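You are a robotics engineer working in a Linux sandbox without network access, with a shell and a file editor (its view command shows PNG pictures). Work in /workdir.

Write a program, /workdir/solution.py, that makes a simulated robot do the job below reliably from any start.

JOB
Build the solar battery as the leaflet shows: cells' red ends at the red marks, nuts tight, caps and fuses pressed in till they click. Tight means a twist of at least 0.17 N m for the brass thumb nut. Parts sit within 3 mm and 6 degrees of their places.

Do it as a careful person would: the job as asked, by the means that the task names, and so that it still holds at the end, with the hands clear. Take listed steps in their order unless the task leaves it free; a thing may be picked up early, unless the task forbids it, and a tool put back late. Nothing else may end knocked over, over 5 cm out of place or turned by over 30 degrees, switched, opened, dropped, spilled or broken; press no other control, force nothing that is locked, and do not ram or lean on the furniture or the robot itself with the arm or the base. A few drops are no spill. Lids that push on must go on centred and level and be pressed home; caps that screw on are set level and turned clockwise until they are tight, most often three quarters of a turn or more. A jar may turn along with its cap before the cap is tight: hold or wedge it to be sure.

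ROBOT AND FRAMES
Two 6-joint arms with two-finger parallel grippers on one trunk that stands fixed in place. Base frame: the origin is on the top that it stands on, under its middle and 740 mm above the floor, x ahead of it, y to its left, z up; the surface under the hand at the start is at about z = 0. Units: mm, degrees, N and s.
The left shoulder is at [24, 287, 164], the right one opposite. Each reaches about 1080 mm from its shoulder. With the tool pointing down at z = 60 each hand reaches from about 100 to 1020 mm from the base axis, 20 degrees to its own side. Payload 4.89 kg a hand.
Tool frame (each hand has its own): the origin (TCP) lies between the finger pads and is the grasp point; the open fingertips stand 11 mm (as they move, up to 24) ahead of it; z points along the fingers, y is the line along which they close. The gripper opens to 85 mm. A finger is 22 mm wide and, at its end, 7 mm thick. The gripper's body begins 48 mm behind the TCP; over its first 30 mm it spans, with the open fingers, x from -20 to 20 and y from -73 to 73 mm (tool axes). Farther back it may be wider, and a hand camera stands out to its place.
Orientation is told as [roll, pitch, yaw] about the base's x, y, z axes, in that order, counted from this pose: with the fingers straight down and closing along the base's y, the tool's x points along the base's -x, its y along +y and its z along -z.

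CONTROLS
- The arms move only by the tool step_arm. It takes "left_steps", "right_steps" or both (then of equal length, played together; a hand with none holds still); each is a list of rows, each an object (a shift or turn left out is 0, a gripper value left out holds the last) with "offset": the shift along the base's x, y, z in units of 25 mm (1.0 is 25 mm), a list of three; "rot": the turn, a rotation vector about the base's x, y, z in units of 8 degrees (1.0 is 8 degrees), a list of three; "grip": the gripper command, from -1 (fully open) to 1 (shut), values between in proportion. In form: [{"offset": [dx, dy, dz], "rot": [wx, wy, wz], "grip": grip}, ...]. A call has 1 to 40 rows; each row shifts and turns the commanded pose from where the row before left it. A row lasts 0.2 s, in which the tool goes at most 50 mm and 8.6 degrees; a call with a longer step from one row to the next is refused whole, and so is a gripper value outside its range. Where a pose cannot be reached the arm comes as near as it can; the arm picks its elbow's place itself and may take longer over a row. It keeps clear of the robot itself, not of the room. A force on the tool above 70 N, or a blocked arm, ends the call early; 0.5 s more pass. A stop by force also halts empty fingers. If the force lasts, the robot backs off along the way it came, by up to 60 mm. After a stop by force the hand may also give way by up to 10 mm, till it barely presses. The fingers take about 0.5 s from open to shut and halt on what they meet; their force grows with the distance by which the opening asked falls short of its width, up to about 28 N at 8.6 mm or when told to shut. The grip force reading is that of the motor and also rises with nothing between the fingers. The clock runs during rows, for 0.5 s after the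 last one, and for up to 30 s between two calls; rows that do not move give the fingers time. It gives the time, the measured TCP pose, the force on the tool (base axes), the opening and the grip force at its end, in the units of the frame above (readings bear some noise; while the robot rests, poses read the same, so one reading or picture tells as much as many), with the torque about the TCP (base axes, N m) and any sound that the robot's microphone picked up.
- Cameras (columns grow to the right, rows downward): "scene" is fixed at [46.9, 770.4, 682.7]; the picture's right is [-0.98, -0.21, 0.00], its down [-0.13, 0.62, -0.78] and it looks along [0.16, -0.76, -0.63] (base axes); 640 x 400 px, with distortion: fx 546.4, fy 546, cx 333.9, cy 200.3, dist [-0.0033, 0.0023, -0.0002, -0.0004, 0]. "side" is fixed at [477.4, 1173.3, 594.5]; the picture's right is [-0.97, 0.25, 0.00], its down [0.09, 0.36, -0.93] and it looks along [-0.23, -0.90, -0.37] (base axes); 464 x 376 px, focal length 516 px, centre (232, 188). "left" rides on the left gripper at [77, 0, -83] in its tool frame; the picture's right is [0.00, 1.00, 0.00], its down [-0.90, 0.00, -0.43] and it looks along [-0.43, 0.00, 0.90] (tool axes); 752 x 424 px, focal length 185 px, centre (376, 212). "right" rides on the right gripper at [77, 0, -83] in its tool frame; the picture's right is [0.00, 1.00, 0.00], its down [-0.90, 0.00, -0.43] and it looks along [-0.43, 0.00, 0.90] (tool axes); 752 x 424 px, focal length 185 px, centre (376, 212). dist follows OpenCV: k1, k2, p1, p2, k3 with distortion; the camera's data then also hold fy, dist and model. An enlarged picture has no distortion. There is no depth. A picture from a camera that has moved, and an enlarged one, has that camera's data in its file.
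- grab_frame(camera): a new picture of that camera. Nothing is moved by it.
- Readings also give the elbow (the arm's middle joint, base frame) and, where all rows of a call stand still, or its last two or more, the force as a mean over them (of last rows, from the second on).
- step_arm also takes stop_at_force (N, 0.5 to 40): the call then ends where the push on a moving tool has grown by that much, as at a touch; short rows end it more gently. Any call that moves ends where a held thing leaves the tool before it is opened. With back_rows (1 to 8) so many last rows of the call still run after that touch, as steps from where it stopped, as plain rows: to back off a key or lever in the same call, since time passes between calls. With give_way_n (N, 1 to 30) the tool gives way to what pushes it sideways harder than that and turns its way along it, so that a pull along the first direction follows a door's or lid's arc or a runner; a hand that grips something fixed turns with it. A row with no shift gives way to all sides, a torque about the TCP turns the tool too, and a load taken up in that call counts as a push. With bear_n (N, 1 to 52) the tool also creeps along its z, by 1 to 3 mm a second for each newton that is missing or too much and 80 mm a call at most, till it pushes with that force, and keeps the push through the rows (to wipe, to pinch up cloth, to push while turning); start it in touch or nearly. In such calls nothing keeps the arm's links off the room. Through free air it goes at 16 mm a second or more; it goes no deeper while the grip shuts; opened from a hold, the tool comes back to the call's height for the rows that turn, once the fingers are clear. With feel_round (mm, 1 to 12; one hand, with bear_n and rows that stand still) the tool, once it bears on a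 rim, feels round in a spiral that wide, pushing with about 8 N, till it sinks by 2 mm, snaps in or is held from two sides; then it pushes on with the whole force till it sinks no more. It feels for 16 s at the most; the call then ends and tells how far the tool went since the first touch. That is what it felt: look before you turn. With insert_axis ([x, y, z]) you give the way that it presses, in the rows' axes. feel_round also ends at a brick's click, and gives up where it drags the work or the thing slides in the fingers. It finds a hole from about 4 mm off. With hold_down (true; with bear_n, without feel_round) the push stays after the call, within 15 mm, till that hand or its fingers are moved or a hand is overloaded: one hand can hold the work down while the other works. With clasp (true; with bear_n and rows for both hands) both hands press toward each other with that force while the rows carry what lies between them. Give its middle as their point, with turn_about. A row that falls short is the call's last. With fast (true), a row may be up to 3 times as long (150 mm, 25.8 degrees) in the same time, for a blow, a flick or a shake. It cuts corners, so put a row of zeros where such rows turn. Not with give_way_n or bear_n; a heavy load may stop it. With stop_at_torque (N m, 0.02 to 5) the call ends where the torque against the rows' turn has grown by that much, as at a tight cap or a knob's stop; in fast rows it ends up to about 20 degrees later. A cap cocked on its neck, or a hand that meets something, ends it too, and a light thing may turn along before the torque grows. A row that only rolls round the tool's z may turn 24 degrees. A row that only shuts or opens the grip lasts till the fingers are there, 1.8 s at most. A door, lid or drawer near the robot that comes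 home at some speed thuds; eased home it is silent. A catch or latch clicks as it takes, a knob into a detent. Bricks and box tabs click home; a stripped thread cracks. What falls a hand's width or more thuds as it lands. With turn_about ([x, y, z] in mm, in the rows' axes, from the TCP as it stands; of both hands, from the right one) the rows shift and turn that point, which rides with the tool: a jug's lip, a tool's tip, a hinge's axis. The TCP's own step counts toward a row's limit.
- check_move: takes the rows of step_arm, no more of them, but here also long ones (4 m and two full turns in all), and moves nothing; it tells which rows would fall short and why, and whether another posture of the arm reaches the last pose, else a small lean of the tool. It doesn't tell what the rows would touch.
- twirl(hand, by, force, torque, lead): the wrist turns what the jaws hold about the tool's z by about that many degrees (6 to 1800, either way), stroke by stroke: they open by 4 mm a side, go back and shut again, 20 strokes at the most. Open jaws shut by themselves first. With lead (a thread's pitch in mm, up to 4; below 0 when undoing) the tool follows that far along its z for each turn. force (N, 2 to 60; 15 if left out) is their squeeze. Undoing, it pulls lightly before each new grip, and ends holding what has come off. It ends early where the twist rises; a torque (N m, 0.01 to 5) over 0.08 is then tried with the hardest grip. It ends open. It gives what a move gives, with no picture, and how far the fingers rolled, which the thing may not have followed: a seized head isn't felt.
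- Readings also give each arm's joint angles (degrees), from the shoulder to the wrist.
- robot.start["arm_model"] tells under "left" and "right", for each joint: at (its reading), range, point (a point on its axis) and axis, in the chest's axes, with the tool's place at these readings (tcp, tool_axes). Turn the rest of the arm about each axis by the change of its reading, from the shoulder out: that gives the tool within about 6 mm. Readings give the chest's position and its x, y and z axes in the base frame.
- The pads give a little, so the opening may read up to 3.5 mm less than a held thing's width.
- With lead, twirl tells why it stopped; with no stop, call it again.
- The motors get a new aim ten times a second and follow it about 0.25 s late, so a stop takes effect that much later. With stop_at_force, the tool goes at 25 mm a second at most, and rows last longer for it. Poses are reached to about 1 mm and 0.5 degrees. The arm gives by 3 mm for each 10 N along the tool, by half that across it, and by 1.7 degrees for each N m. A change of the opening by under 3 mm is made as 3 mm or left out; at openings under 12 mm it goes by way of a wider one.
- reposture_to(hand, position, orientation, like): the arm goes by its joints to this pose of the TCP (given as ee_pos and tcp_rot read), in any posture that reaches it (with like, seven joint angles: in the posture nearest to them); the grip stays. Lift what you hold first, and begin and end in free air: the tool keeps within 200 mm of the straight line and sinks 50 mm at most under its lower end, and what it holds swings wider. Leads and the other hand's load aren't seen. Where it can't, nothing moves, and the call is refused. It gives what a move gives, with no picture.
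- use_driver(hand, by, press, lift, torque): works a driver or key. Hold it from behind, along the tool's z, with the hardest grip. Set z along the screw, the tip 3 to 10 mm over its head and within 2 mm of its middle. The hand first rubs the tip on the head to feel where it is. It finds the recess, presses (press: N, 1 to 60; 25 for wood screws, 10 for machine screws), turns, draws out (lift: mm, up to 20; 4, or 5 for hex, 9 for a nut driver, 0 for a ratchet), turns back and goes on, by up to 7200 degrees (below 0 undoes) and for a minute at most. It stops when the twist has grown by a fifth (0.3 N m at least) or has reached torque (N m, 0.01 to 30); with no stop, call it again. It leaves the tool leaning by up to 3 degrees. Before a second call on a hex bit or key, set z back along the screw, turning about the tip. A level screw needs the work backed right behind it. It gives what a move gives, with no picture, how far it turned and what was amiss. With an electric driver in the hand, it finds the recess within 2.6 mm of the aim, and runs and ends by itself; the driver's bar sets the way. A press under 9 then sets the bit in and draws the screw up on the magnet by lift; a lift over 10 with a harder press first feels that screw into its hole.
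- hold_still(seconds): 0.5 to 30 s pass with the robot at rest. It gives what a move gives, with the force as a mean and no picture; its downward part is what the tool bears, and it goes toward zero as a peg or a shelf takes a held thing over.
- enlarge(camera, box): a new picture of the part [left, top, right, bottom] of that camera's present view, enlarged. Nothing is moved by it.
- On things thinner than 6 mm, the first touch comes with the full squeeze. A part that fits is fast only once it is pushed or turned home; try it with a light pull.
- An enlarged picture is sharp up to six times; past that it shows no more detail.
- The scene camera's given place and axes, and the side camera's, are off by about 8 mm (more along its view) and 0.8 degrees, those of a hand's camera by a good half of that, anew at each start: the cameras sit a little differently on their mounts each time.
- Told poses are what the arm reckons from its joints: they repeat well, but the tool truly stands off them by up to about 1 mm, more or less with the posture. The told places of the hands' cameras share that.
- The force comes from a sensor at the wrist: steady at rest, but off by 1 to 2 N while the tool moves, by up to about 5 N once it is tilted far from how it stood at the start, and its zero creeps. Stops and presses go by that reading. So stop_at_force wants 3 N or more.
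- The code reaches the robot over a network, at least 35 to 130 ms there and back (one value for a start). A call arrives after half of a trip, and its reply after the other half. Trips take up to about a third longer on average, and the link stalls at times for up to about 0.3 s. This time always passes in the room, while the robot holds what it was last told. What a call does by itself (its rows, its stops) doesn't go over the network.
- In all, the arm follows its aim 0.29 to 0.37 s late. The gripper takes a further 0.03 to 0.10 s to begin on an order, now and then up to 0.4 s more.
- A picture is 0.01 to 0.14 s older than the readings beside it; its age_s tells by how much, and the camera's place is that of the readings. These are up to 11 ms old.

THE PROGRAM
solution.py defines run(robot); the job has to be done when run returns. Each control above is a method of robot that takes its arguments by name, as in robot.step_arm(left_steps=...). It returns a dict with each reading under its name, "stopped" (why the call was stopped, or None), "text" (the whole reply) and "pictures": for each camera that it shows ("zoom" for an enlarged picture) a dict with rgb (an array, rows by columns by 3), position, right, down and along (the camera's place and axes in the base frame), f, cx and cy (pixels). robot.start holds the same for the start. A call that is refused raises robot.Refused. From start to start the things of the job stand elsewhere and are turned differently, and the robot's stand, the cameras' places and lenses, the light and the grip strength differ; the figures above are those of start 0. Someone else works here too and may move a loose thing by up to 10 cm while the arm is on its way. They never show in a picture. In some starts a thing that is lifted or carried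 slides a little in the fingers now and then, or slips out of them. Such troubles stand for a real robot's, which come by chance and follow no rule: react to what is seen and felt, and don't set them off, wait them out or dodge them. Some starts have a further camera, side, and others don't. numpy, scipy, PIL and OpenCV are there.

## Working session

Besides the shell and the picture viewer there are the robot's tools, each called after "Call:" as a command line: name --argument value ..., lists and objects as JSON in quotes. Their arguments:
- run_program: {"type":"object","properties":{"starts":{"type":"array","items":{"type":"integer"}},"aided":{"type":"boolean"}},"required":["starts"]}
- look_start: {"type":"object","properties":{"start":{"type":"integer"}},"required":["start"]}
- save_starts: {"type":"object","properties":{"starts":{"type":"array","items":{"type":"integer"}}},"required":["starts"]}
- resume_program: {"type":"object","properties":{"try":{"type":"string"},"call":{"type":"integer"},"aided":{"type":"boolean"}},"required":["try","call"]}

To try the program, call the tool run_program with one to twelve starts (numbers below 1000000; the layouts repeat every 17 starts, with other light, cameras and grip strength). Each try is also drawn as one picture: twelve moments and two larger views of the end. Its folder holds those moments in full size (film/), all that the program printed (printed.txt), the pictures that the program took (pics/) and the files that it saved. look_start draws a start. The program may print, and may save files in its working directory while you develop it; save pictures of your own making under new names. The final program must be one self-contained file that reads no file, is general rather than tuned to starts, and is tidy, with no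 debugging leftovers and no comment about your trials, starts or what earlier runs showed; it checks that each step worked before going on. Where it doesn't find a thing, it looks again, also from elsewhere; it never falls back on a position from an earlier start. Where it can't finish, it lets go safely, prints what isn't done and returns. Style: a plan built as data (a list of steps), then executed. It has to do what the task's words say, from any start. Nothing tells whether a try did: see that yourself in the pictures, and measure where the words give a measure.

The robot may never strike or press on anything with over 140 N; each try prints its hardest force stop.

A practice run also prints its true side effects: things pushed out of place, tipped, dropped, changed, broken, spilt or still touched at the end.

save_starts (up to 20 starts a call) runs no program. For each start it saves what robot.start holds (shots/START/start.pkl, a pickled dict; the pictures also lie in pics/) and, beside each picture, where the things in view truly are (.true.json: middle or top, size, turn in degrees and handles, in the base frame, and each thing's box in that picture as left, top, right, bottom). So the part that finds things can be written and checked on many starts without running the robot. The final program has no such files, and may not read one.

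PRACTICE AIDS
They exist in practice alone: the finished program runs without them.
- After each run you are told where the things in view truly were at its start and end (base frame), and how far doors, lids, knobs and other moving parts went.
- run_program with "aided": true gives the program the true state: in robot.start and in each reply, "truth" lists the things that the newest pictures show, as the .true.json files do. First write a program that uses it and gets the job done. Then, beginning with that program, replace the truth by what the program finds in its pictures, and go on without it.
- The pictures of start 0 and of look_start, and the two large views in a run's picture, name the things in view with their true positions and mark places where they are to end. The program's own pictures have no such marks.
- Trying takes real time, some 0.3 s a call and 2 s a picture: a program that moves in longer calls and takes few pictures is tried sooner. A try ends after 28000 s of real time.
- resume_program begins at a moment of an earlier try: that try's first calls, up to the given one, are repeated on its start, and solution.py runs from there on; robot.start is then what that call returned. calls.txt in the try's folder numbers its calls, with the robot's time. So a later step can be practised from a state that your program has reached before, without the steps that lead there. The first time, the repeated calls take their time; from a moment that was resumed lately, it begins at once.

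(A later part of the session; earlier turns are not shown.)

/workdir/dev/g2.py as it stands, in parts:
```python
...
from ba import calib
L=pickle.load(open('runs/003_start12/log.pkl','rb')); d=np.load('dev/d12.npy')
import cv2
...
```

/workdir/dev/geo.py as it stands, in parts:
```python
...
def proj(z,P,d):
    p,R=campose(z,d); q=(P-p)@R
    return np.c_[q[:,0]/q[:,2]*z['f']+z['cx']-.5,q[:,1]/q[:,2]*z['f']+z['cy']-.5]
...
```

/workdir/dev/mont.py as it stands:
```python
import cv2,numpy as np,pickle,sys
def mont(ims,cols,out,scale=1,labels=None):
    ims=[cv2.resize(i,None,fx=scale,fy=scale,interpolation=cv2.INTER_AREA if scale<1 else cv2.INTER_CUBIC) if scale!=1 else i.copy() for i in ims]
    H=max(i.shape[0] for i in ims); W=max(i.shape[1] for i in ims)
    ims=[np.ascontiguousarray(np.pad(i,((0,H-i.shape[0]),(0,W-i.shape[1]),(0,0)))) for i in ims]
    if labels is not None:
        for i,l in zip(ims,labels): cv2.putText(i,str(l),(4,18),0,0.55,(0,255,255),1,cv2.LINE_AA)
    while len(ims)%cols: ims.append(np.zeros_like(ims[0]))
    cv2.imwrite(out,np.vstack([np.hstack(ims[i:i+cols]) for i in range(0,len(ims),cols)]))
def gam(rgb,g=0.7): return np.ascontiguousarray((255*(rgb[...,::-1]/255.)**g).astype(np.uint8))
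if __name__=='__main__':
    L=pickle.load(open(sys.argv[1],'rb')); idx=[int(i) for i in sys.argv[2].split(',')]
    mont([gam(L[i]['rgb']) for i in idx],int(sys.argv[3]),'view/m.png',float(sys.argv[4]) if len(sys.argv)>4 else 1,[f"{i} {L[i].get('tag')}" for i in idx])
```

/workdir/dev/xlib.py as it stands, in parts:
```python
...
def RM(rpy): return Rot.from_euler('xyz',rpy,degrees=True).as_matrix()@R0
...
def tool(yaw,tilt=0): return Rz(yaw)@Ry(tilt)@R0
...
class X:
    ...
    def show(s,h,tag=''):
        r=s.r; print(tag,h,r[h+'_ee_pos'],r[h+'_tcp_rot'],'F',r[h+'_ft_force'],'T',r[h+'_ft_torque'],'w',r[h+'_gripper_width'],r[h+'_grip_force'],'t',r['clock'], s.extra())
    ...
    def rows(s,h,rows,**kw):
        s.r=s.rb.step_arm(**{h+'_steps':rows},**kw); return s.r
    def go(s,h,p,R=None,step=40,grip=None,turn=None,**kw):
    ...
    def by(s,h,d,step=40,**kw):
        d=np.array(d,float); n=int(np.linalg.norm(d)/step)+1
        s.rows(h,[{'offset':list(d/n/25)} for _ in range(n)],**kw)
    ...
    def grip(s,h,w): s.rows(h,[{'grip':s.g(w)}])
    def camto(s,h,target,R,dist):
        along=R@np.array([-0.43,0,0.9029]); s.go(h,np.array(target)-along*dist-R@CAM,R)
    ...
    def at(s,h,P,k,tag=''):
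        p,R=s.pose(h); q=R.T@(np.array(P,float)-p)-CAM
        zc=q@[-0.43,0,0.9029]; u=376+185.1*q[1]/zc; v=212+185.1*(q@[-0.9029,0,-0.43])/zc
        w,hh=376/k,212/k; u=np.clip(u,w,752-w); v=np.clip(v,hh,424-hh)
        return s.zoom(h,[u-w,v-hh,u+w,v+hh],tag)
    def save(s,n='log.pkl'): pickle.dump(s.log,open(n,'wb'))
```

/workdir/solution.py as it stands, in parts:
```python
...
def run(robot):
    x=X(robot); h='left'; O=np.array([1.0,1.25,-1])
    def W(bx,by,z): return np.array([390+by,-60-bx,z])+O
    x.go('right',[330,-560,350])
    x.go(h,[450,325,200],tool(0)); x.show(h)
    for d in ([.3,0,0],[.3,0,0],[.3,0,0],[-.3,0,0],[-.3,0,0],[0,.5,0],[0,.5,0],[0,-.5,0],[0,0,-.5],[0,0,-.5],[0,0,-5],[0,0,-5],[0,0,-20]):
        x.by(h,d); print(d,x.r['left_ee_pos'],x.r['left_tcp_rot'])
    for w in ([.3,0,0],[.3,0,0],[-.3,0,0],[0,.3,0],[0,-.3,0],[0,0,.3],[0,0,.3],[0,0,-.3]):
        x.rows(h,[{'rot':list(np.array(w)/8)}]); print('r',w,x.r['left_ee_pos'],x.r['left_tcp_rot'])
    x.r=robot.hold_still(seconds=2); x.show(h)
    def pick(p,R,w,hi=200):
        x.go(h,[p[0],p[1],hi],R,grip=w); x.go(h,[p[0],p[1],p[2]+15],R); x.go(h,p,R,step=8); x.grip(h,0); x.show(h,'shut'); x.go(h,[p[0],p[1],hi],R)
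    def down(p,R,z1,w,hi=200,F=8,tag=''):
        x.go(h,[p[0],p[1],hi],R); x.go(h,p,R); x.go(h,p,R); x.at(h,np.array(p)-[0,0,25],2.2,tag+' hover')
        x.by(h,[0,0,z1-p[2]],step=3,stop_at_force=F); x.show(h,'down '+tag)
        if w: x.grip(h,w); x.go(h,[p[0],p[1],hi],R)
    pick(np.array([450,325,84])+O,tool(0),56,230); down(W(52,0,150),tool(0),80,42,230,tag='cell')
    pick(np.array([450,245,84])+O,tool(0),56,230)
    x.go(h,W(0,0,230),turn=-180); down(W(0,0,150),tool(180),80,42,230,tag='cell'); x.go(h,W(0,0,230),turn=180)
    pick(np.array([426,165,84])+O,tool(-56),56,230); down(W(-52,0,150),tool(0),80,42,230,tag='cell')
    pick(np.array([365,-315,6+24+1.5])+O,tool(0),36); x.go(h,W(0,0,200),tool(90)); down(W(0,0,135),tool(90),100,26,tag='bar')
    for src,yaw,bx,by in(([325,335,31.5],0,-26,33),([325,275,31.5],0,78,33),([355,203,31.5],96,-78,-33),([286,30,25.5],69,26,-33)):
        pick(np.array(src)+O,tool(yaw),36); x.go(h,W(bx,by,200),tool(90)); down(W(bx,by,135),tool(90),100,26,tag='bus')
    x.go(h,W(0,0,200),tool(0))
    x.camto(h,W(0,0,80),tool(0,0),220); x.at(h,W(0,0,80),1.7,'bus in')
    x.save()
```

Call:
run_program --starts '[12]'

```text
start 12: the program ran to its end; ended at 198 s after 130 calls; force stops 0; side effects: none; picture: runs/005_start12/film.png
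truly, at the start (base frame, mm): battery base middle [390.0, -60.0, 51.0], turned -90.0 degrees; blue battery cell middle [450.0, 325.0, 52.0], turned -90.0 degrees; blue battery cell middle [450.0, 245.0, 52.0], turned -90.0 degrees; blue battery cell middle [426.0, 165.0, 52.0], turned -146.0 degrees; red busbar middle [355.0, 203.0, 11.0], turned 96.0 degrees; orange busbar middle [325.0, 335.0, 11.0], turned 0.0 degrees; orange busbar middle [286.0, 30.0, 5.0], turned 69.0 degrees; black busbar middle [325.0, 275.0, 11.0], turned 0.0 degrees; white clamp bar middle [365.0, -315.0, 11.0], turned 0.0 degrees; clear terminal guard middle [365.0, -425.0, 41.0], turned 0.0 degrees; brass thumb nut middle [160.0, 325.0, 9.0], turned 151.0 degrees; brass thumb nut middle [237.0, 293.0, 15.0], turned -158.0 degrees; brass thumb nut middle [162.0, 243.0, 9.0], turned -19.0 degrees; brass thumb nut middle [164.0, 175.0, 9.0], turned 39.0 degrees; brass thumb nut middle [240.0, -260.0, 15.0], turned 90.0 degrees; brass thumb nut middle [292.0, -260.0, 15.0], turned 90.0 degrees
truly, at the end (base frame, mm): battery base middle [390.0, -59.0, 51.0], turned -90.0 degrees; blue battery cell middle [390.0, -111.0, 55.0], turned -90.0 degrees; blue battery cell middle [390.0, -60.0, 55.0], turned 89.0 degrees; blue battery cell middle [391.0, -8.0, 55.0], turned -90.0 degrees; red busbar middle [372.0, 20.0, 95.0], turned 89.0 degrees; orange busbar middle [424.0, -34.0, 93.0], turned 89.0 degrees; orange busbar middle [358.0, -85.0, 93.0], turned 91.0 degrees; black busbar middle [424.0, -137.0, 93.0], turned 89.0 degrees; white clamp bar middle [391.0, -59.0, 89.0], turned 90.0 degrees; clear terminal guard middle [365.0, -425.0, 41.0], turned 0.0 degrees; brass thumb nut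 middle [160.0, 325.0, 9.0], turned 151.0 degrees; brass thumb nut middle [237.0, 295.0, 15.0], turned -158.0 degrees; brass thumb nut middle [162.0, 243.0, 9.0], turned -19.0 degrees; brass thumb nut middle [164.0, 175.0, 9.0], turned 39.0 degrees; brass thumb nut middle [240.0, -260.0, 15.0], turned 90.0 degrees; brass thumb nut middle [292.0, -260.0, 15.0], turned 90.0 degrees
68.7] [0.2, 0.4, 0.1]
r [0, -0.3, 0] [449.9, 325.8, 168.8] [0.3, 0.3, 0.0]
r [0, 0, 0.3] [449.9, 325.8, 168.8] [0.3, 0.3, 0.1]
r [0, 0, 0.3] [450.8, 325.5, 168.8] [0.1, -0.2, 0.6]
r [0, 0, -0.3] [450.7, 325.5, 168.8] [0.1, -0.2, 0.5]
 left [450.7, 325.5, 168.8] [0.1, -0.2, 0.5] F [-0.3, 1.0, 0.6] T [-0.14, -0.07, 0.01] w 85.3 0.1 t 27.5 []
shut left [450.8, 326.0, 83.4] [0.1, -0.1, -0.2] F [-1.4, 1.3, 1.2] T [-0.22, -0.13, -0.01] w 34.1 27.8 t 33.2 []
down cell left [391.0, -111.4, 86.4] [0.0, 0.0, 0.3] F [0.1, 0.7, -4.3] T [-0.19, -0.02, -0.01] w 34.1 27.6 t 46.0 ['stopped in row 24 (left hand): FORCE']
shut left [450.9, 246.2, 83.3] [0.0, 0.0, -0.2] F [-1.3, 1.4, 1.2] T [-0.17, -0.06, 0.03] w 34.1 27.9 t 56.1 []
down cell left [390.3, -58.8, 110.1] [0.2, -0.4, 179.9] F [-3.6, -1.0, -6.1] T [-0.19, 0.0, 0.04] w 34.1 27.5 t 70.2 ['stopped in row 16 (left hand): FORCE']
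shut left [426.5, 166.6, 83.3] [0.4, -0.2, -56.3] F [-1.5, 1.1, 2.1] T [-0.06, 0.02, 0.02] w 34.1 28.3 t 85.5 []
down cell left [390.8, -6.8, 110.7] [0.0, 0.3, 0.3] F [-0.9, -0.3, -5.4] T [-0.04, -0.13, -0.04] w 34.1 27.8 t 95.5 ['stopped in row 16 (left hand): FORCE']
shut left [365.9, -313.8, 31.0] [-0.1, -0.2, -0.2] F [0.6, 0.7, 0.5] T [-0.09, 0.03, 0.04] w 17.9 27.7 t 104.3 []
down bar left [390.9, -58.6, 109.0] [-0.3, -0.2, 90.0] F [-0.2, 0.2, 0.3] T [-0.04, -0.03, 0.03] w 17.9 27.6 t 115.5 ['stopped in row 12 (left hand): FORCE']
shut left [326.4, 336.0, 30.6] [0.3, -0.1, 0.2] F [-0.1, 0.6, 0.8] T [-0.05, -0.02, 0.01] w 19.2 27.7 t 125.3 []
down bus left [423.5, -33.0, 112.5] [0.1, -0.3, 89.6] F [-0.4, 0.9, 1.4] T [-0.15, -0.07, 0.02] w 18.7 28.3 t 136.2 ['stopped in row 11 (left hand): FORCE']
shut left [326.4, 276.1, 30.2] [0.3, 0.0, 0.4] F [-1.6, 0.2, 1.0] T [-0.04, -0.21, 0.0] w 19.2 27.6 t 145.8 []
down bus left [424.2, -137.0, 112.2] [0.2, 0.0, 89.7] F [-0.9, 0.9, 1.2] T [-0.15, -0.14, 0.02] w 18.7 27.4 t 156.9 ['stopped in row 11 (left hand): FORCE']
shut left [356.2, 204.2, 30.7] [-0.1, -0.2, 96.4] F [-0.7, 0.2, 0.1] T [-0.01, -0.12, 0.01] w 18.7 27.9 t 165.9 []
down bus left [357.6, 19.6, 126.5] [0.1, 0.0, 89.9] F [-0.4, 0.3, 2.5] T [-0.08, -0.09, 0.01] w 18.7 27.2 t 174.4 ['stopped in row 5 (left hand): FORCE']
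shut left [287.5, 29.5, 28.6] [-0.9, 0.1, 69.3] F [-3.8, -4.1, 10.3] T [-0.2, -0.35, -0.1] w 19.2 27.3 t 182.2 []
down bus left [358.5, -85.5, 116.7] [0.0, 0.0, 90.4] F [-0.5, 0.9, 0.8] T [-0.14, -0.06, 0.01] w 19.2 27.7 t 191.2 ['stopped in row 9 (left hand): FORCE']
```

```bash
cd /workdir; R=$(ls -d runs/* | tail -1); head -24 $R/printed.txt | cut -c1-170; tail -1 $R/calls.txt; python3 dev/mont.py $R/log.pkl 1,3,5,8 2
```

```text
 left [450.4, 324.7, 200.0] [-0.1, -0.1, 0.0] F [-1.3, 0.0, 0.4] T [0.0, -0.19, 0.02] w 85.3 0.0 t 4.3 []
[0.3, 0, 0] [450.4, 324.5, 200.1] [0.0, 0.0, 0.0]
[0.3, 0, 0] [450.4, 324.5, 200.1] [0.0, 0.0, 0.0]
[0.3, 0, 0] [450.4, 324.5, 200.1] [0.0, 0.0, 0.0]
[-0.3, 0, 0] [450.4, 324.5, 200.1] [0.0, 0.0, 0.0]
[-0.3, 0, 0] [450.4, 324.5, 200.1] [0.0, 0.0, 0.0]
[0, 0.5, 0] [450.9, 325.4, 200.4] [0.0, 0.0, 0.0]
[0, 0.5, 0] [450.8, 325.4, 200.3] [0.0, 0.0, 0.0]
[0, -0.5, 0] [450.8, 325.4, 200.3] [0.0, 0.0, 0.0]
[0, 0, -0.5] [450.6, 325.6, 199.4] [0.0, 0.0, 0.0]
[0, 0, -0.5] [450.6, 325.6, 199.3] [0.0, 0.0, 0.0]
[0, 0, -5] [450.6, 325.5, 194.2] [0.0, 0.0, 0.0]
[0, 0, -5] [450.7, 325.4, 188.7] [0.0, 0.0, 0.0]
[0, 0, -20] [450.1, 325.8, 169.0] [0.0, 0.0, 0.0]
r [0.3, 0, 0] [450.0, 325.8, 168.9] [0.0, 0.0, 0.0]
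r [0.3, 0, 0] [450.0, 325.8, 168.9] [0.5, -0.2, 0.0]
r [-0.3, 0, 0] [450.0, 325.8, 168.9] [0.5, -0.2, 0.0]
r [0, 0.3, 0] [449.9, 325.8, 168.7] [0.2, 0.4, 0.1]
r [0, -0.3, 0] [449.9, 325.8, 168.8] [0.3, 0.3, 0.0]
r [0, 0, 0.3] [449.9, 325.8, 168.8] [0.3, 0.3, 0.1]
r [0, 0, 0.3] [450.8, 325.5, 168.8] [0.1, -0.2, 0.6]
r [0, 0, -0.3] [450.7, 325.5, 168.8] [0.1, -0.2, 0.5]
 left [450.7, 325.5, 168.8] [0.1, -0.2, 0.5] F [-0.3, 1.0, 0.6] T [-0.14, -0.07, 0.01] w 85.3 0.1 t 27.5 []
shut left [450.8, 326.0, 83.4] [0.1, -0.1, -0.2] F [-1.4, 1.3, 1.2] T [-0.22, -0.13, -0.01] w 34.1 27.8 t 33.2 []
130 198.2 s enlarge
```

View /workdir/view/m.png

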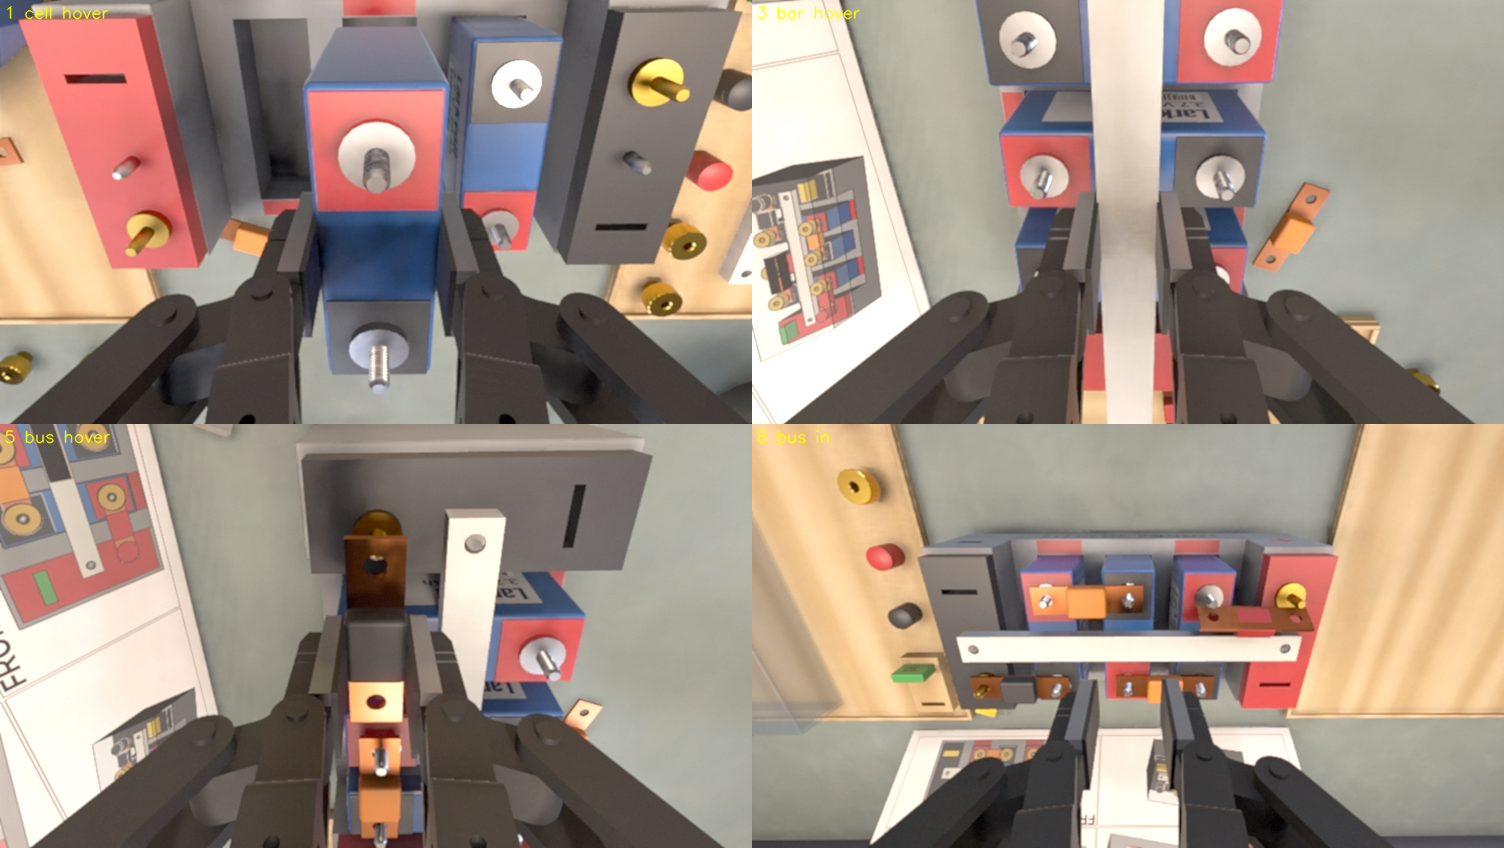

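```bash
cd /workdir
cat > dev/g3.py <<'EOF'
from geo import *
L=pickle.load(open('runs/003_start12/log.pkl','rb')); d=np.load('dev/d12.npy')
# rectified top views at given z
def top(i,z,x0,x1,y0,y1,s=5):
    xs=np.arange(x1,x0,-1/s); ys=np.arange(y1,y0,-1/s); X,Y=np.meshgrid(xs,ys,indexing='ij')
    U=proj(L[i],np.c_[X.ravel(),Y.ravel(),np.full(X.size,z)],d).reshape(*X.shape,2).astype(np.float32)
    im=gam(cv2.remap(L[i]['rgb'],U,None,cv2.INTER_CUBIC))
    for x in range(x0,x1,10): cv2.line(im,(0,int((x1-x)*s)),(8,int((x1-x)*s)),(0,255,0)); cv2.putText(im,str(x),(9,int((x1-x)*s)+4),0,.35,(0,255,0))
    for y in range(y0,y1,10): cv2.line(im,(int((y1-y)*s),0),(int((y1-y)*s),8),(0,255,0)); cv2.putText(im,str(-y),(int((y1-y)*s)-10,20),0,.35,(0,255,0))
    return im
mont([top(3,25,320,520,-290,-230,4),top(24,25,320,520,-290,-230,4),top(3,36,320,520,-290,-230,4),top(24,36,320,520,-290,-230,4),top(15,8,320,520,-250,-170,4)],5,'view/m.png')
EOF
python3 dev/g3.py
```

```text
(no output)
```

View /workdir/view/m.png

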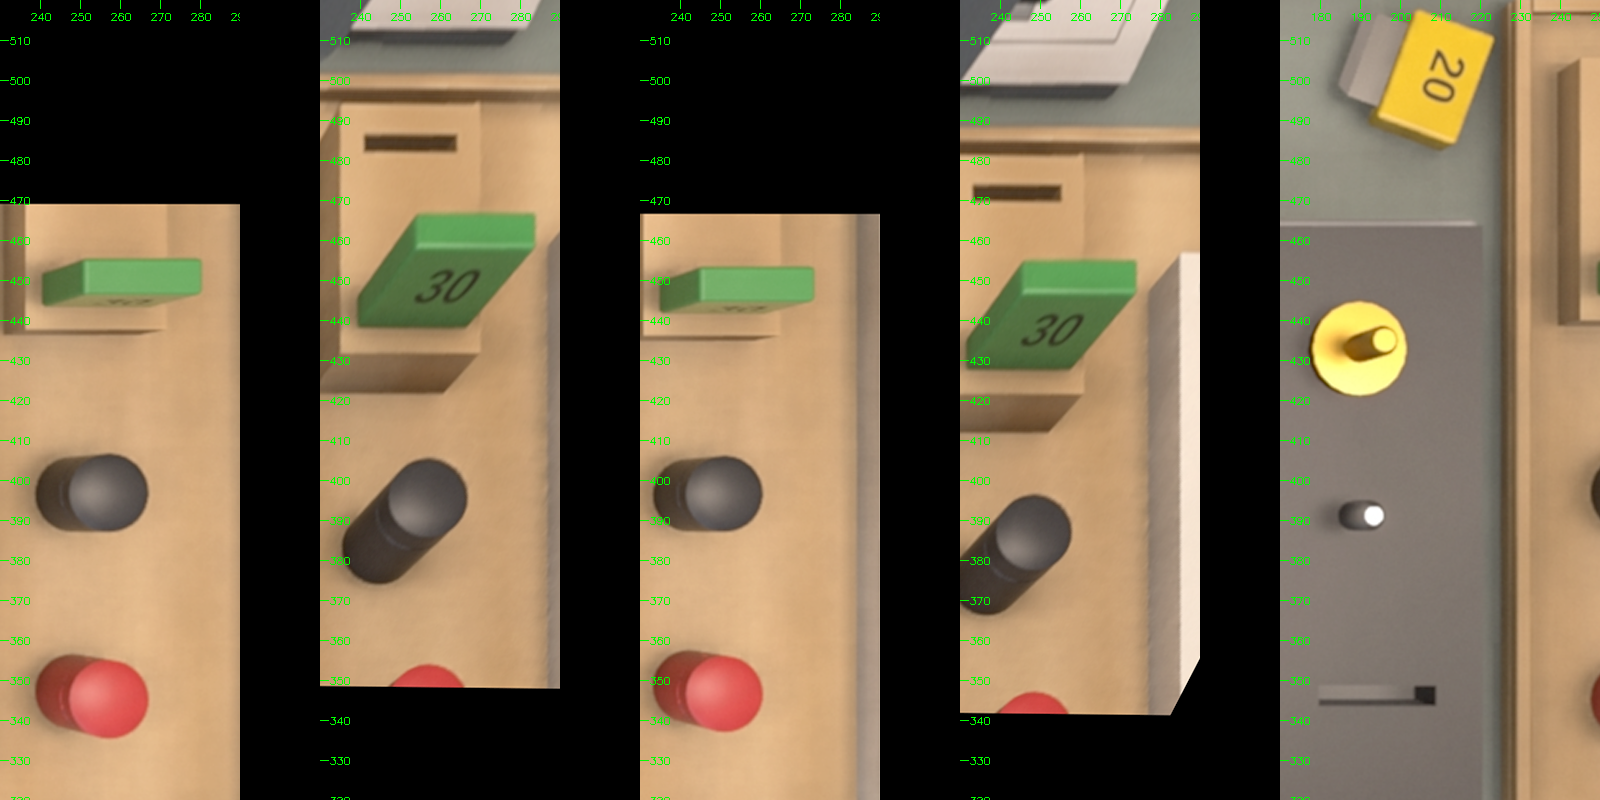

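```bash
cd /workdir; cat > dev/e4.py <<'EOF'
def run(robot):
    x=X(robot); h='left'; O=np.array([1.0,1.25,-1]); x.r=robot.hold_still(seconds=.5)
    def W(bx,by,z): return np.array([390+by,-59.5-bx,z])+O
    x.go('right',[380,-470,330],tool(90,-55)); x.show('right')
    def side(tag):
        x.go(h,[380,-260,290],tool(0)); x.at('right',[380,-260,265],6,tag+' side'); x.at(h,[380,-260,270],5,tag+' own')
        x.go(h,[380,-260,290],tool(90)); x.at('right',[380,-260,265],6,tag+' side')
        if tag=='nut': x.at('right',[380,-260,380],1.6,'gripper'); x.go(h,[380,-260,290],tool(0)); x.at('right',[380,-260,380],1.6,'gripper')
    def pick(p,R,w,hi=200):
        x.go(h,[p[0],p[1],hi],R,grip=w); x.go(h,[p[0],p[1],p[2]+15],R); x.go(h,p,R,step=8); x.grip(h,0); x.show(h,'shut'); x.go(h,[p[0],p[1],hi],R)
    def down(p,R,z1,w,hi=200,F=8,tag=''):
        x.go(h,[p[0],p[1],hi],R); x.go(h,p,R); x.go(h,p,R); x.at(h,np.array(p)-[0,0,25],3,tag+' hover')
        x.by(h,[0,0,z1-p[2]],step=3,stop_at_force=F); x.show(h,'down '+tag)
        if w: x.grip(h,w); x.go(h,[p[0],p[1],hi],R)
    def tw(**k): x.r=robot.twirl(hand=h,**k); x.show(h,'twirl')
    pick(np.array([240,-260,40])+O,tool(0),40); side('nut'); down(W(-52,33,150),tool(0),110,0,tag='nut',F=5)
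    for i in range(3):
        tw(by=720,force=15,torque=0.25,lead=1.0); x.at(h,W(-52,33,100),4,'twirled')
    x.by(h,[0,0,70])
    pick(np.array([396,-260,40])+O,tool(0),36); side('cap'); down(W(104,33,150),tool(0),100,0,tag='cap',F=5)
    for i in range(6): x.by(h,[0,0,-2]); x.show(h,'push')
    x.grip(h,30); x.by(h,[0,0,70])
    pick(np.array([448,-260,51])+O,tool(90),24); side('fuse'); down(W(-109,36,150),tool(90),100,0,tag='fuse',F=5)
    for i in range(6): x.by(h,[0,0,-2]); x.show(h,'push')
    x.grip(h,20); x.by(h,[0,0,70])
    x.camto(h,W(0,0,80),tool(0,0),220); x.at(h,W(0,0,80),1.7,'all in')
    x.save()
EOF
cat dev/xlib.py dev/e4.py > solution.py
```

```text
(no output)
```

Call:
resume_program --try "005_start12" --call 130

```text
start 12: the program ran to its end; ended at 298 s after 75 calls; force stops 0; side effects: none; picture: runs/006_start12/film.png
truly, at the start (base frame, mm): battery base middle [390.0, -60.0, 51.0], turned -90.0 degrees; blue battery cell middle [450.0, 325.0, 52.0], turned -90.0 degrees; blue battery cell middle [450.0, 245.0, 52.0], turned -90.0 degrees; blue battery cell middle [426.0, 165.0, 52.0], turned -146.0 degrees; red busbar middle [355.0, 203.0, 11.0], turned 96.0 degrees; orange busbar middle [325.0, 335.0, 11.0], turned 0.0 degrees; orange busbar middle [286.0, 30.0, 5.0], turned 69.0 degrees; black busbar middle [325.0, 275.0, 11.0], turned 0.0 degrees; white clamp bar middle [365.0, -315.0, 11.0], turned 0.0 degrees; clear terminal guard middle [365.0, -425.0, 41.0], turned 0.0 degrees; brass thumb nut middle [160.0, 325.0, 9.0], turned 151.0 degrees; brass thumb nut middle [237.0, 293.0, 15.0], turned -158.0 degrees; brass thumb nut middle [162.0, 243.0, 9.0], turned -19.0 degrees; brass thumb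 nut middle [164.0, 175.0, 9.0], turned 39.0 degrees; brass thumb nut middle [240.0, -260.0, 15.0], turned 90.0 degrees; brass thumb nut middle [292.0, -260.0, 15.0], turned 90.0 degrees
truly, at the end (base frame, mm): battery base middle [390.0, -59.0, 51.0], turned -90.0 degrees; blue battery cell middle [390.0, -111.0, 55.0], turned -90.0 degrees; blue battery cell middle [390.0, -60.0, 55.0], turned 89.0 degrees; blue battery cell middle [391.0, -8.0, 55.0], turned -90.0 degrees; red busbar middle [372.0, 20.0, 95.0], turned 89.0 degrees; orange busbar middle [424.0, -34.0, 93.0], turned 89.0 degrees; orange busbar middle [358.0, -85.0, 93.0], turned 91.0 degrees; black busbar middle [424.0, -137.0, 93.0], turned 89.0 degrees; white clamp bar middle [391.0, -59.0, 89.0], turned 90.0 degrees; clear terminal guard middle [365.0, -425.0, 41.0], turned 0.0 degrees; brass thumb nut middle [160.0, 325.0, 9.0], turned 151.0 degrees; brass thumb nut middle [237.0, 295.0, 15.0], turned -158.0 degrees; brass thumb nut middle [162.0, 243.0, 9.0], turned -19.0 degrees; brass thumb nut middle [164.0, 175.0, 9.0], turned 39.0 degrees; brass thumb nut middle [240.0, -260.0, 15.0], turned 90.0 degrees; brass thumb nut middle [292.0, -260.0, 15.0], turned 90.0 degrees
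hand): FORCE']
twirl left [423.8, -6.1, 124.0] [0.2, 0.3, 0.2] F [-0.7, 0.3, 0.0] T [-0.05, -0.11, 0.04] w 0.0 22.9 t 227.3 ['fingers rolled: 0.0', 'strokes: 0', 'stopped: the jaws are shut, and hold nothing']
twirl left [423.8, -6.1, 124.0] [0.2, 0.3, 0.2] F [-0.5, 0.2, 0.1] T [-0.03, -0.07, 0.03] w 0.0 22.0 t 229.6 ['fingers rolled: 0.0', 'strokes: 0', 'stopped: the jaws are shut, and hold nothing']
twirl left [423.8, -6.1, 124.0] [0.2, 0.3, 0.2] F [-0.5, 0.5, 0.3] T [-0.06, -0.09, 0.04] w 0.0 22.6 t 232.0 ['fingers rolled: 0.0', 'strokes: 0', 'stopped: the jaws are shut, and hold nothing']
shut left [397.1, -259.1, 39.2] [-0.2, 0.0, 0.2] F [-1.6, 0.6, 0.8] T [-0.09, -0.21, 0.03] w 20.0 27.9 t 239.6 []
down cap left [423.6, -163.1, 125.5] [0.1, 0.2, 0.1] F [-1.0, -0.5, 0.8] T [0.0, -0.12, 0.02] w 20.0 27.4 t 254.4 ['stopped in row 11 (left hand): FORCE']
push left [423.6, -162.8, 125.4] [-0.1, 0.2, 0.1] F [-2.2, -2.0, 4.0] T [-0.08, -0.05, 0.02] w 20.0 28.0 t 255.4 []
push left [423.6, -162.9, 125.4] [-0.2, 0.2, 0.1] F [-3.0, -1.5, 8.1] T [-0.1, -0.05, 0.02] w 20.0 27.5 t 256.4 []
push left [423.7, -163.0, 125.3] [-0.2, 0.2, 0.1] F [-3.9, -1.1, 12.1] T [-0.03, -0.06, 0.02] w 20.0 28.1 t 257.3 []
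push left [423.7, -163.2, 125.3] [0.0, 0.0, 0.0] F [-4.3, -0.2, 16.6] T [0.0, 0.03, 0.02] w 20.0 27.7 t 258.3 []
push left [423.9, -163.4, 125.1] [0.0, -0.1, 0.0] F [-5.1, 1.0, 20.2] T [0.01, -0.01, 0.02] w 20.0 28.0 t 259.3 []
push left [424.3, -163.5, 123.2] [0.0, -0.1, 0.0] F [-4.5, 1.5, 20.8] T [-0.05, 0.0, 0.05] w 20.0 27.9 t 260.3 []
shut left [448.7, -258.7, 50.0] [-0.1, -0.1, 90.0] F [-1.1, 0.3, -0.1] T [-0.04, -0.16, 0.03] w 8.8 27.8 t 270.5 []
down fuse left [426.6, 51.2, 122.9] [0.0, 0.1, 90.1] F [-1.2, -0.4, -4.2] T [-0.08, -0.12, 0.04] w 8.8 27.2 t 286.4 ['stopped in row 11 (left hand): FORCE']
push left [426.9, 50.8, 124.8] [0.2, 0.0, 90.1] F [-3.5, 1.2, 3.7] T [-0.02, 0.13, 0.03] w 8.8 27.8 t 287.4 []
push left [426.8, 50.5, 123.4] [0.0, 0.1, 90.1] F [-2.8, 1.1, 6.9] T [-0.04, 0.05, 0.03] w 8.8 28.2 t 288.4 []
push left [426.6, 50.6, 121.8] [0.0, 0.0, 90.1] F [-3.1, 0.8, 8.3] T [0.03, 0.04, 0.05] w 8.8 27.7 t 289.3 []
push left [426.7, 50.8, 121.3] [0.1, 0.2, 90.1] F [-4.0, -0.6, 10.6] T [-0.09, 0.14, 0.04] w 8.8 27.7 t 290.3 []
push left [426.7, 50.6, 120.2] [0.1, 0.1, 90.1] F [-4.9, -0.6, 14.3] T [0.03, 0.11, 0.04] w 8.8 27.5 t 291.3 []
push left [426.9, 50.6, 118.5] [0.1, 0.2, 90.0] F [-4.9, 0.3, 13.5] T [-0.2, 0.14, 0.03] w 8.8 28.0 t 292.3 []
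```

```bash
cd /workdir; R=$(ls -d runs/* | tail -1); echo $R; head -9 $R/printed.txt | cut -c1-370; tail -1 $R/calls.txt; python3 -c "
import pickle
L=pickle.load(open('$R/log.pkl','rb')); print([(i,z['tag']) for i,z in enumerate(L)])"; python3 dev/mont.py $R/log.pkl 0,1,2,3,4,8,9,10,11,13,14,15 3 0.8
```

```text
runs/006_start12
 right [379.2, -469.9, 330.1] [0.0, -55.1, 89.8] F [-2.4, 0.4, 0.1] T [-0.07, -0.16, -0.32] w 85.3 0.0 t 202.7 []
shut left [252.9, -240.3, 197.1] [-0.1, -0.1, -0.2] F [-0.5, 0.2, 0.3] T [-0.01, -0.09, 0.01] w 0.0 22.4 t 208.2 []
down nut left [423.8, -6.2, 124.0] [0.2, 0.3, 0.2] F [-0.8, 0.2, 0.6] T [-0.04, -0.11, 0.04] w 0.0 21.8 t 225.0 ['stopped in row 11 (left hand): FORCE']
twirl left [423.8, -6.1, 124.0] [0.2, 0.3, 0.2] F [-0.7, 0.3, 0.0] T [-0.05, -0.11, 0.04] w 0.0 22.9 t 227.3 ['fingers rolled: 0.0', 'strokes: 0', 'stopped: the jaws are shut, and hold nothing']
twirl left [423.8, -6.1, 124.0] [0.2, 0.3, 0.2] F [-0.5, 0.2, 0.1] T [-0.03, -0.07, 0.03] w 0.0 22.0 t 229.6 ['fingers rolled: 0.0', 'strokes: 0', 'stopped: the jaws are shut, and hold nothing']
twirl left [423.8, -6.1, 124.0] [0.2, 0.3, 0.2] F [-0.5, 0.5, 0.3] T [-0.06, -0.09, 0.04] w 0.0 22.6 t 232.0 ['fingers rolled: 0.0', 'strokes: 0', 'stopped: the jaws are shut, and hold nothing']
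shut left [397.1, -259.1, 39.2] [-0.2, 0.0, 0.2] F [-1.6, 0.6, 0.8] T [-0.09, -0.21, 0.03] w 20.0 27.9 t 239.6 []
down cap left [423.6, -163.1, 125.5] [0.1, 0.2, 0.1] F [-1.0, -0.5, 0.8] T [0.0, -0.12, 0.02] w 20.0 27.4 t 254.4 ['stopped in row 11 (left hand): FORCE']
push left [423.6, -162.8, 125.4] [-0.1, 0.2, 0.1] F [-2.2, -2.0, 4.0] T [-0.08, -0.05, 0.02] w 20.0 28.0 t 255.4 []
205 298.3 s enlarge
[(0, 'nut side'), (1, 'nut own'), (2, 'nut side'), (3, 'gripper'), (4, 'gripper'), (5, 'nut hover'), (6, 'twirled'), (7, 'twirled'), (8, 'twirled'), (9, 'cap side'), (10, 'cap own'), (11, 'cap side'), (12, 'cap hover'), (13, 'fuse side'), (14, 'fuse own'), (15, 'fuse side'), (16, 'fuse hover'), (17, 'all in')]
```

View /workdir/view/m.png

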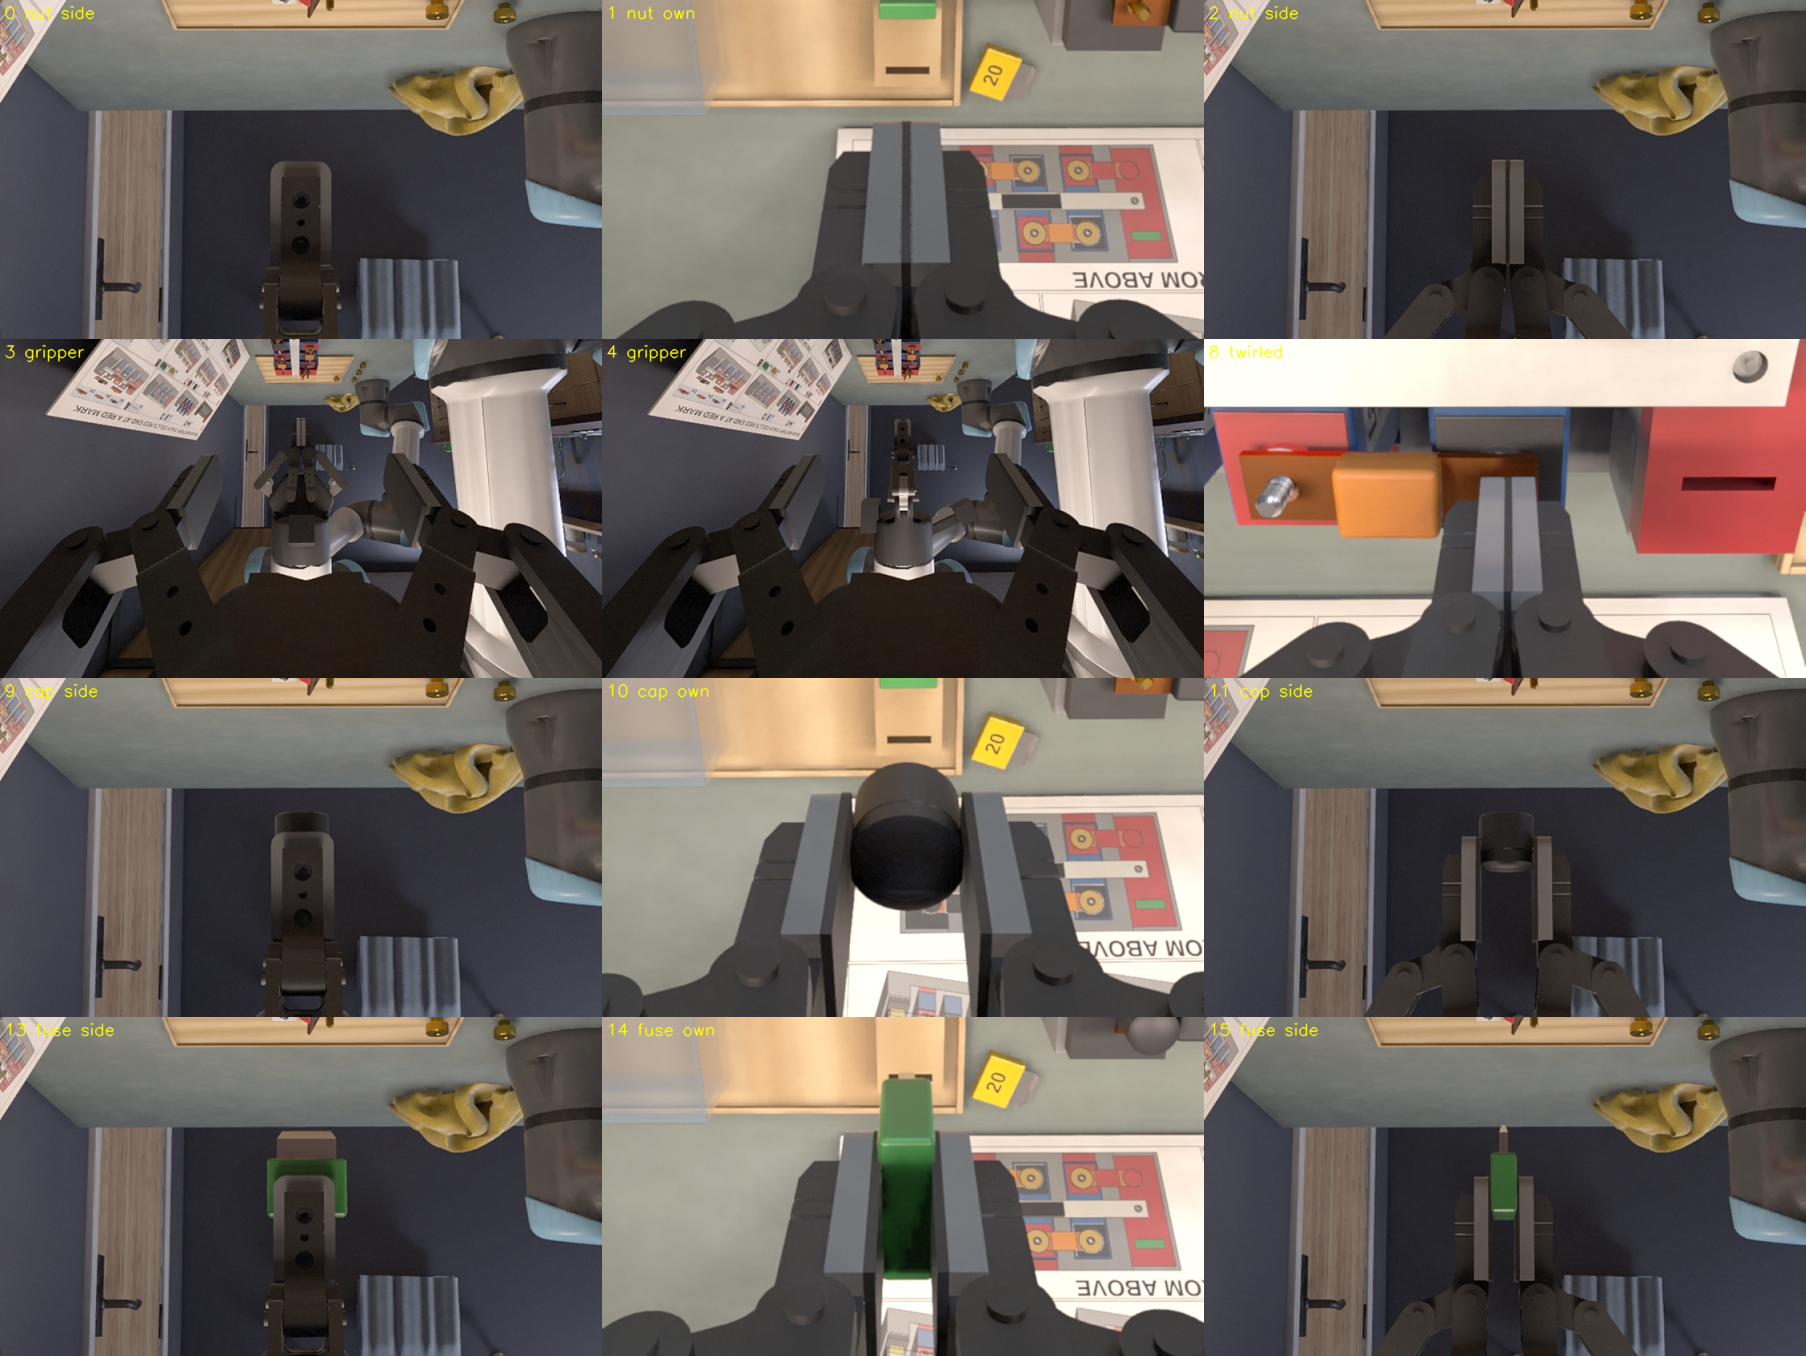

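```bash
cd /workdir; cat > dev/g4.py <<'EOF'
from geo import *
from xlib import RM
L=pickle.load(open('runs/006_start12/log.pkl','rb')); d=np.zeros(8)
def plane(i,ax,a0,a1,z0,z1,s):
    z=L[i]; p=np.array(z['read']['left_ee_pos']); R=RM(z['read']['left_tcp_rot'])
    zs=np.arange(z0,z1,1/s); As=np.arange(a0,a1,1/s); Z,A=np.meshgrid(zs,As,indexing='ij'); Q=np.zeros((Z.size,3)); Q[:,2]=Z.ravel(); Q[:,ax]=A.ravel()
    U=proj(z,Q@R.T+p,d).reshape(*Z.shape,2).astype(np.float32); im=gam(cv2.remap(z['rgb'],U,None,cv2.INTER_CUBIC),.45)
    st=20 if s<5 else 5
    for v in range(z0,z1,st): cv2.line(im,(0,int((v-z0)*s)),(im.shape[1],int((v-z0)*s)),(0,160,0)); cv2.putText(im,str(v),(2,int((v-z0)*s)+11),0,.35,(0,255,255))
    for v in range(a0,a1,st): cv2.line(im,(int((v-a0)*s),0),(int((v-a0)*s),im.shape[0]),(0,160,0)); cv2.putText(im,str(v),(int((v-a0)*s)+1,20),0,.33,(0,255,255))
    return im
a=np.hstack([plane(3,1,-120,120,-200,40,2.5),plane(4,0,-120,120,-200,40,2.5)])
b=np.hstack([plane(11,1,-20,20,-5,55,10),plane(13,0,-20,20,-5,55,10),plane(15,1,-20,20,-5,55,10)])
cv2.imwrite('view/m.png',np.vstack([a,b]))
EOF
python3 dev/g4.py
cat > dev/e4.py <<'EOF'
def run(robot):
    x=X(robot); h='left'; O=np.array([1.0,1.25,-1]); x.r=robot.hold_still(seconds=.5)
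    def W(bx,by,z): return np.array([390+by,-59.5-bx,z])+O
    x.go('right',[300,-750,350])
    def pick(p,R,w,hi=200):
        x.go(h,[p[0],p[1],hi],R,grip=w); x.go(h,[p[0],p[1],p[2]+15],R); x.go(h,p,R,step=8); x.grip(h,0); x.show(h,'shut'); x.go(h,[p[0],p[1],hi],R)
    def hover(p,R,tag,hi=200):
        x.go(h,[p[0],p[1],hi],R); x.go(h,p,R); x.at(h,np.array(p)-[0,0,25],3,tag+' hover')
    def tw(**k): x.r=robot.twirl(hand=h,**k); x.show(h,'twirl')
    def bear(n,tag,k=5,**kw): x.rows(h,[{}]*k,bear_n=n,**kw); x.show(h,tag)
    pick(np.array([240,-260,40])+O,tool(0),40); hover(W(-52,33,140),tool(0),'nut')
    x.by(h,[0,0,-25],step=3,stop_at_force=5); x.show(h,'down')
    for i in range(3):
        tw(by=720,force=15,torque=0.25,lead=1.0); x.at(h,W(-52,33,100),4,'twirled')
    x.by(h,[0,0,70])
    pick(np.array([292,-260,40])+O,tool(0),40); hover(W(0,35,140),tool(0),'nut')
    x.by(h,[0,0,-25],step=3,stop_at_force=5); x.show(h,'down off')
    bear(8,'feel',feel_round=4)
    for i in range(2):
        tw(by=1800,force=25,torque=0.25,lead=1.0); x.at(h,W(0,33,100),4,'twirled')
    x.by(h,[0,0,70])
    pick(np.array([396,-260,40])+O,tool(0),36); hover(W(104,33,140),tool(0),'cap')
    x.by(h,[0,0,-25],step=3,stop_at_force=5); x.show(h,'down')
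    bear(30,'bear30',10); bear(40,'bear40'); bear(50,'bear50'); x.at(h,W(104,33,100),4,'cap in')
    x.by(h,[0,0,12]); x.show(h,'relax');x.grip(h,30); x.by(h,[0,0,70])
    pick(np.array([448,-260,51])+O,tool(90),24); hover(W(-109,36,140),tool(90),'fuse')
    x.by(h,[0,0,-25],step=3,stop_at_force=8); x.show(h,'down')
    for i in range(8): x.by(h,[0,0,-3]); x.show(h,'push')
    x.by(h,[0,0,10]); x.grip(h,20); x.by(h,[0,0,70])
    x.camto(h,W(0,0,80),tool(0,0),220); x.at(h,W(0,0,80),1.7,'all in')
    x.save()
EOF
cat dev/xlib.py dev/e4.py > solution.py
```

```text
(no output)
```

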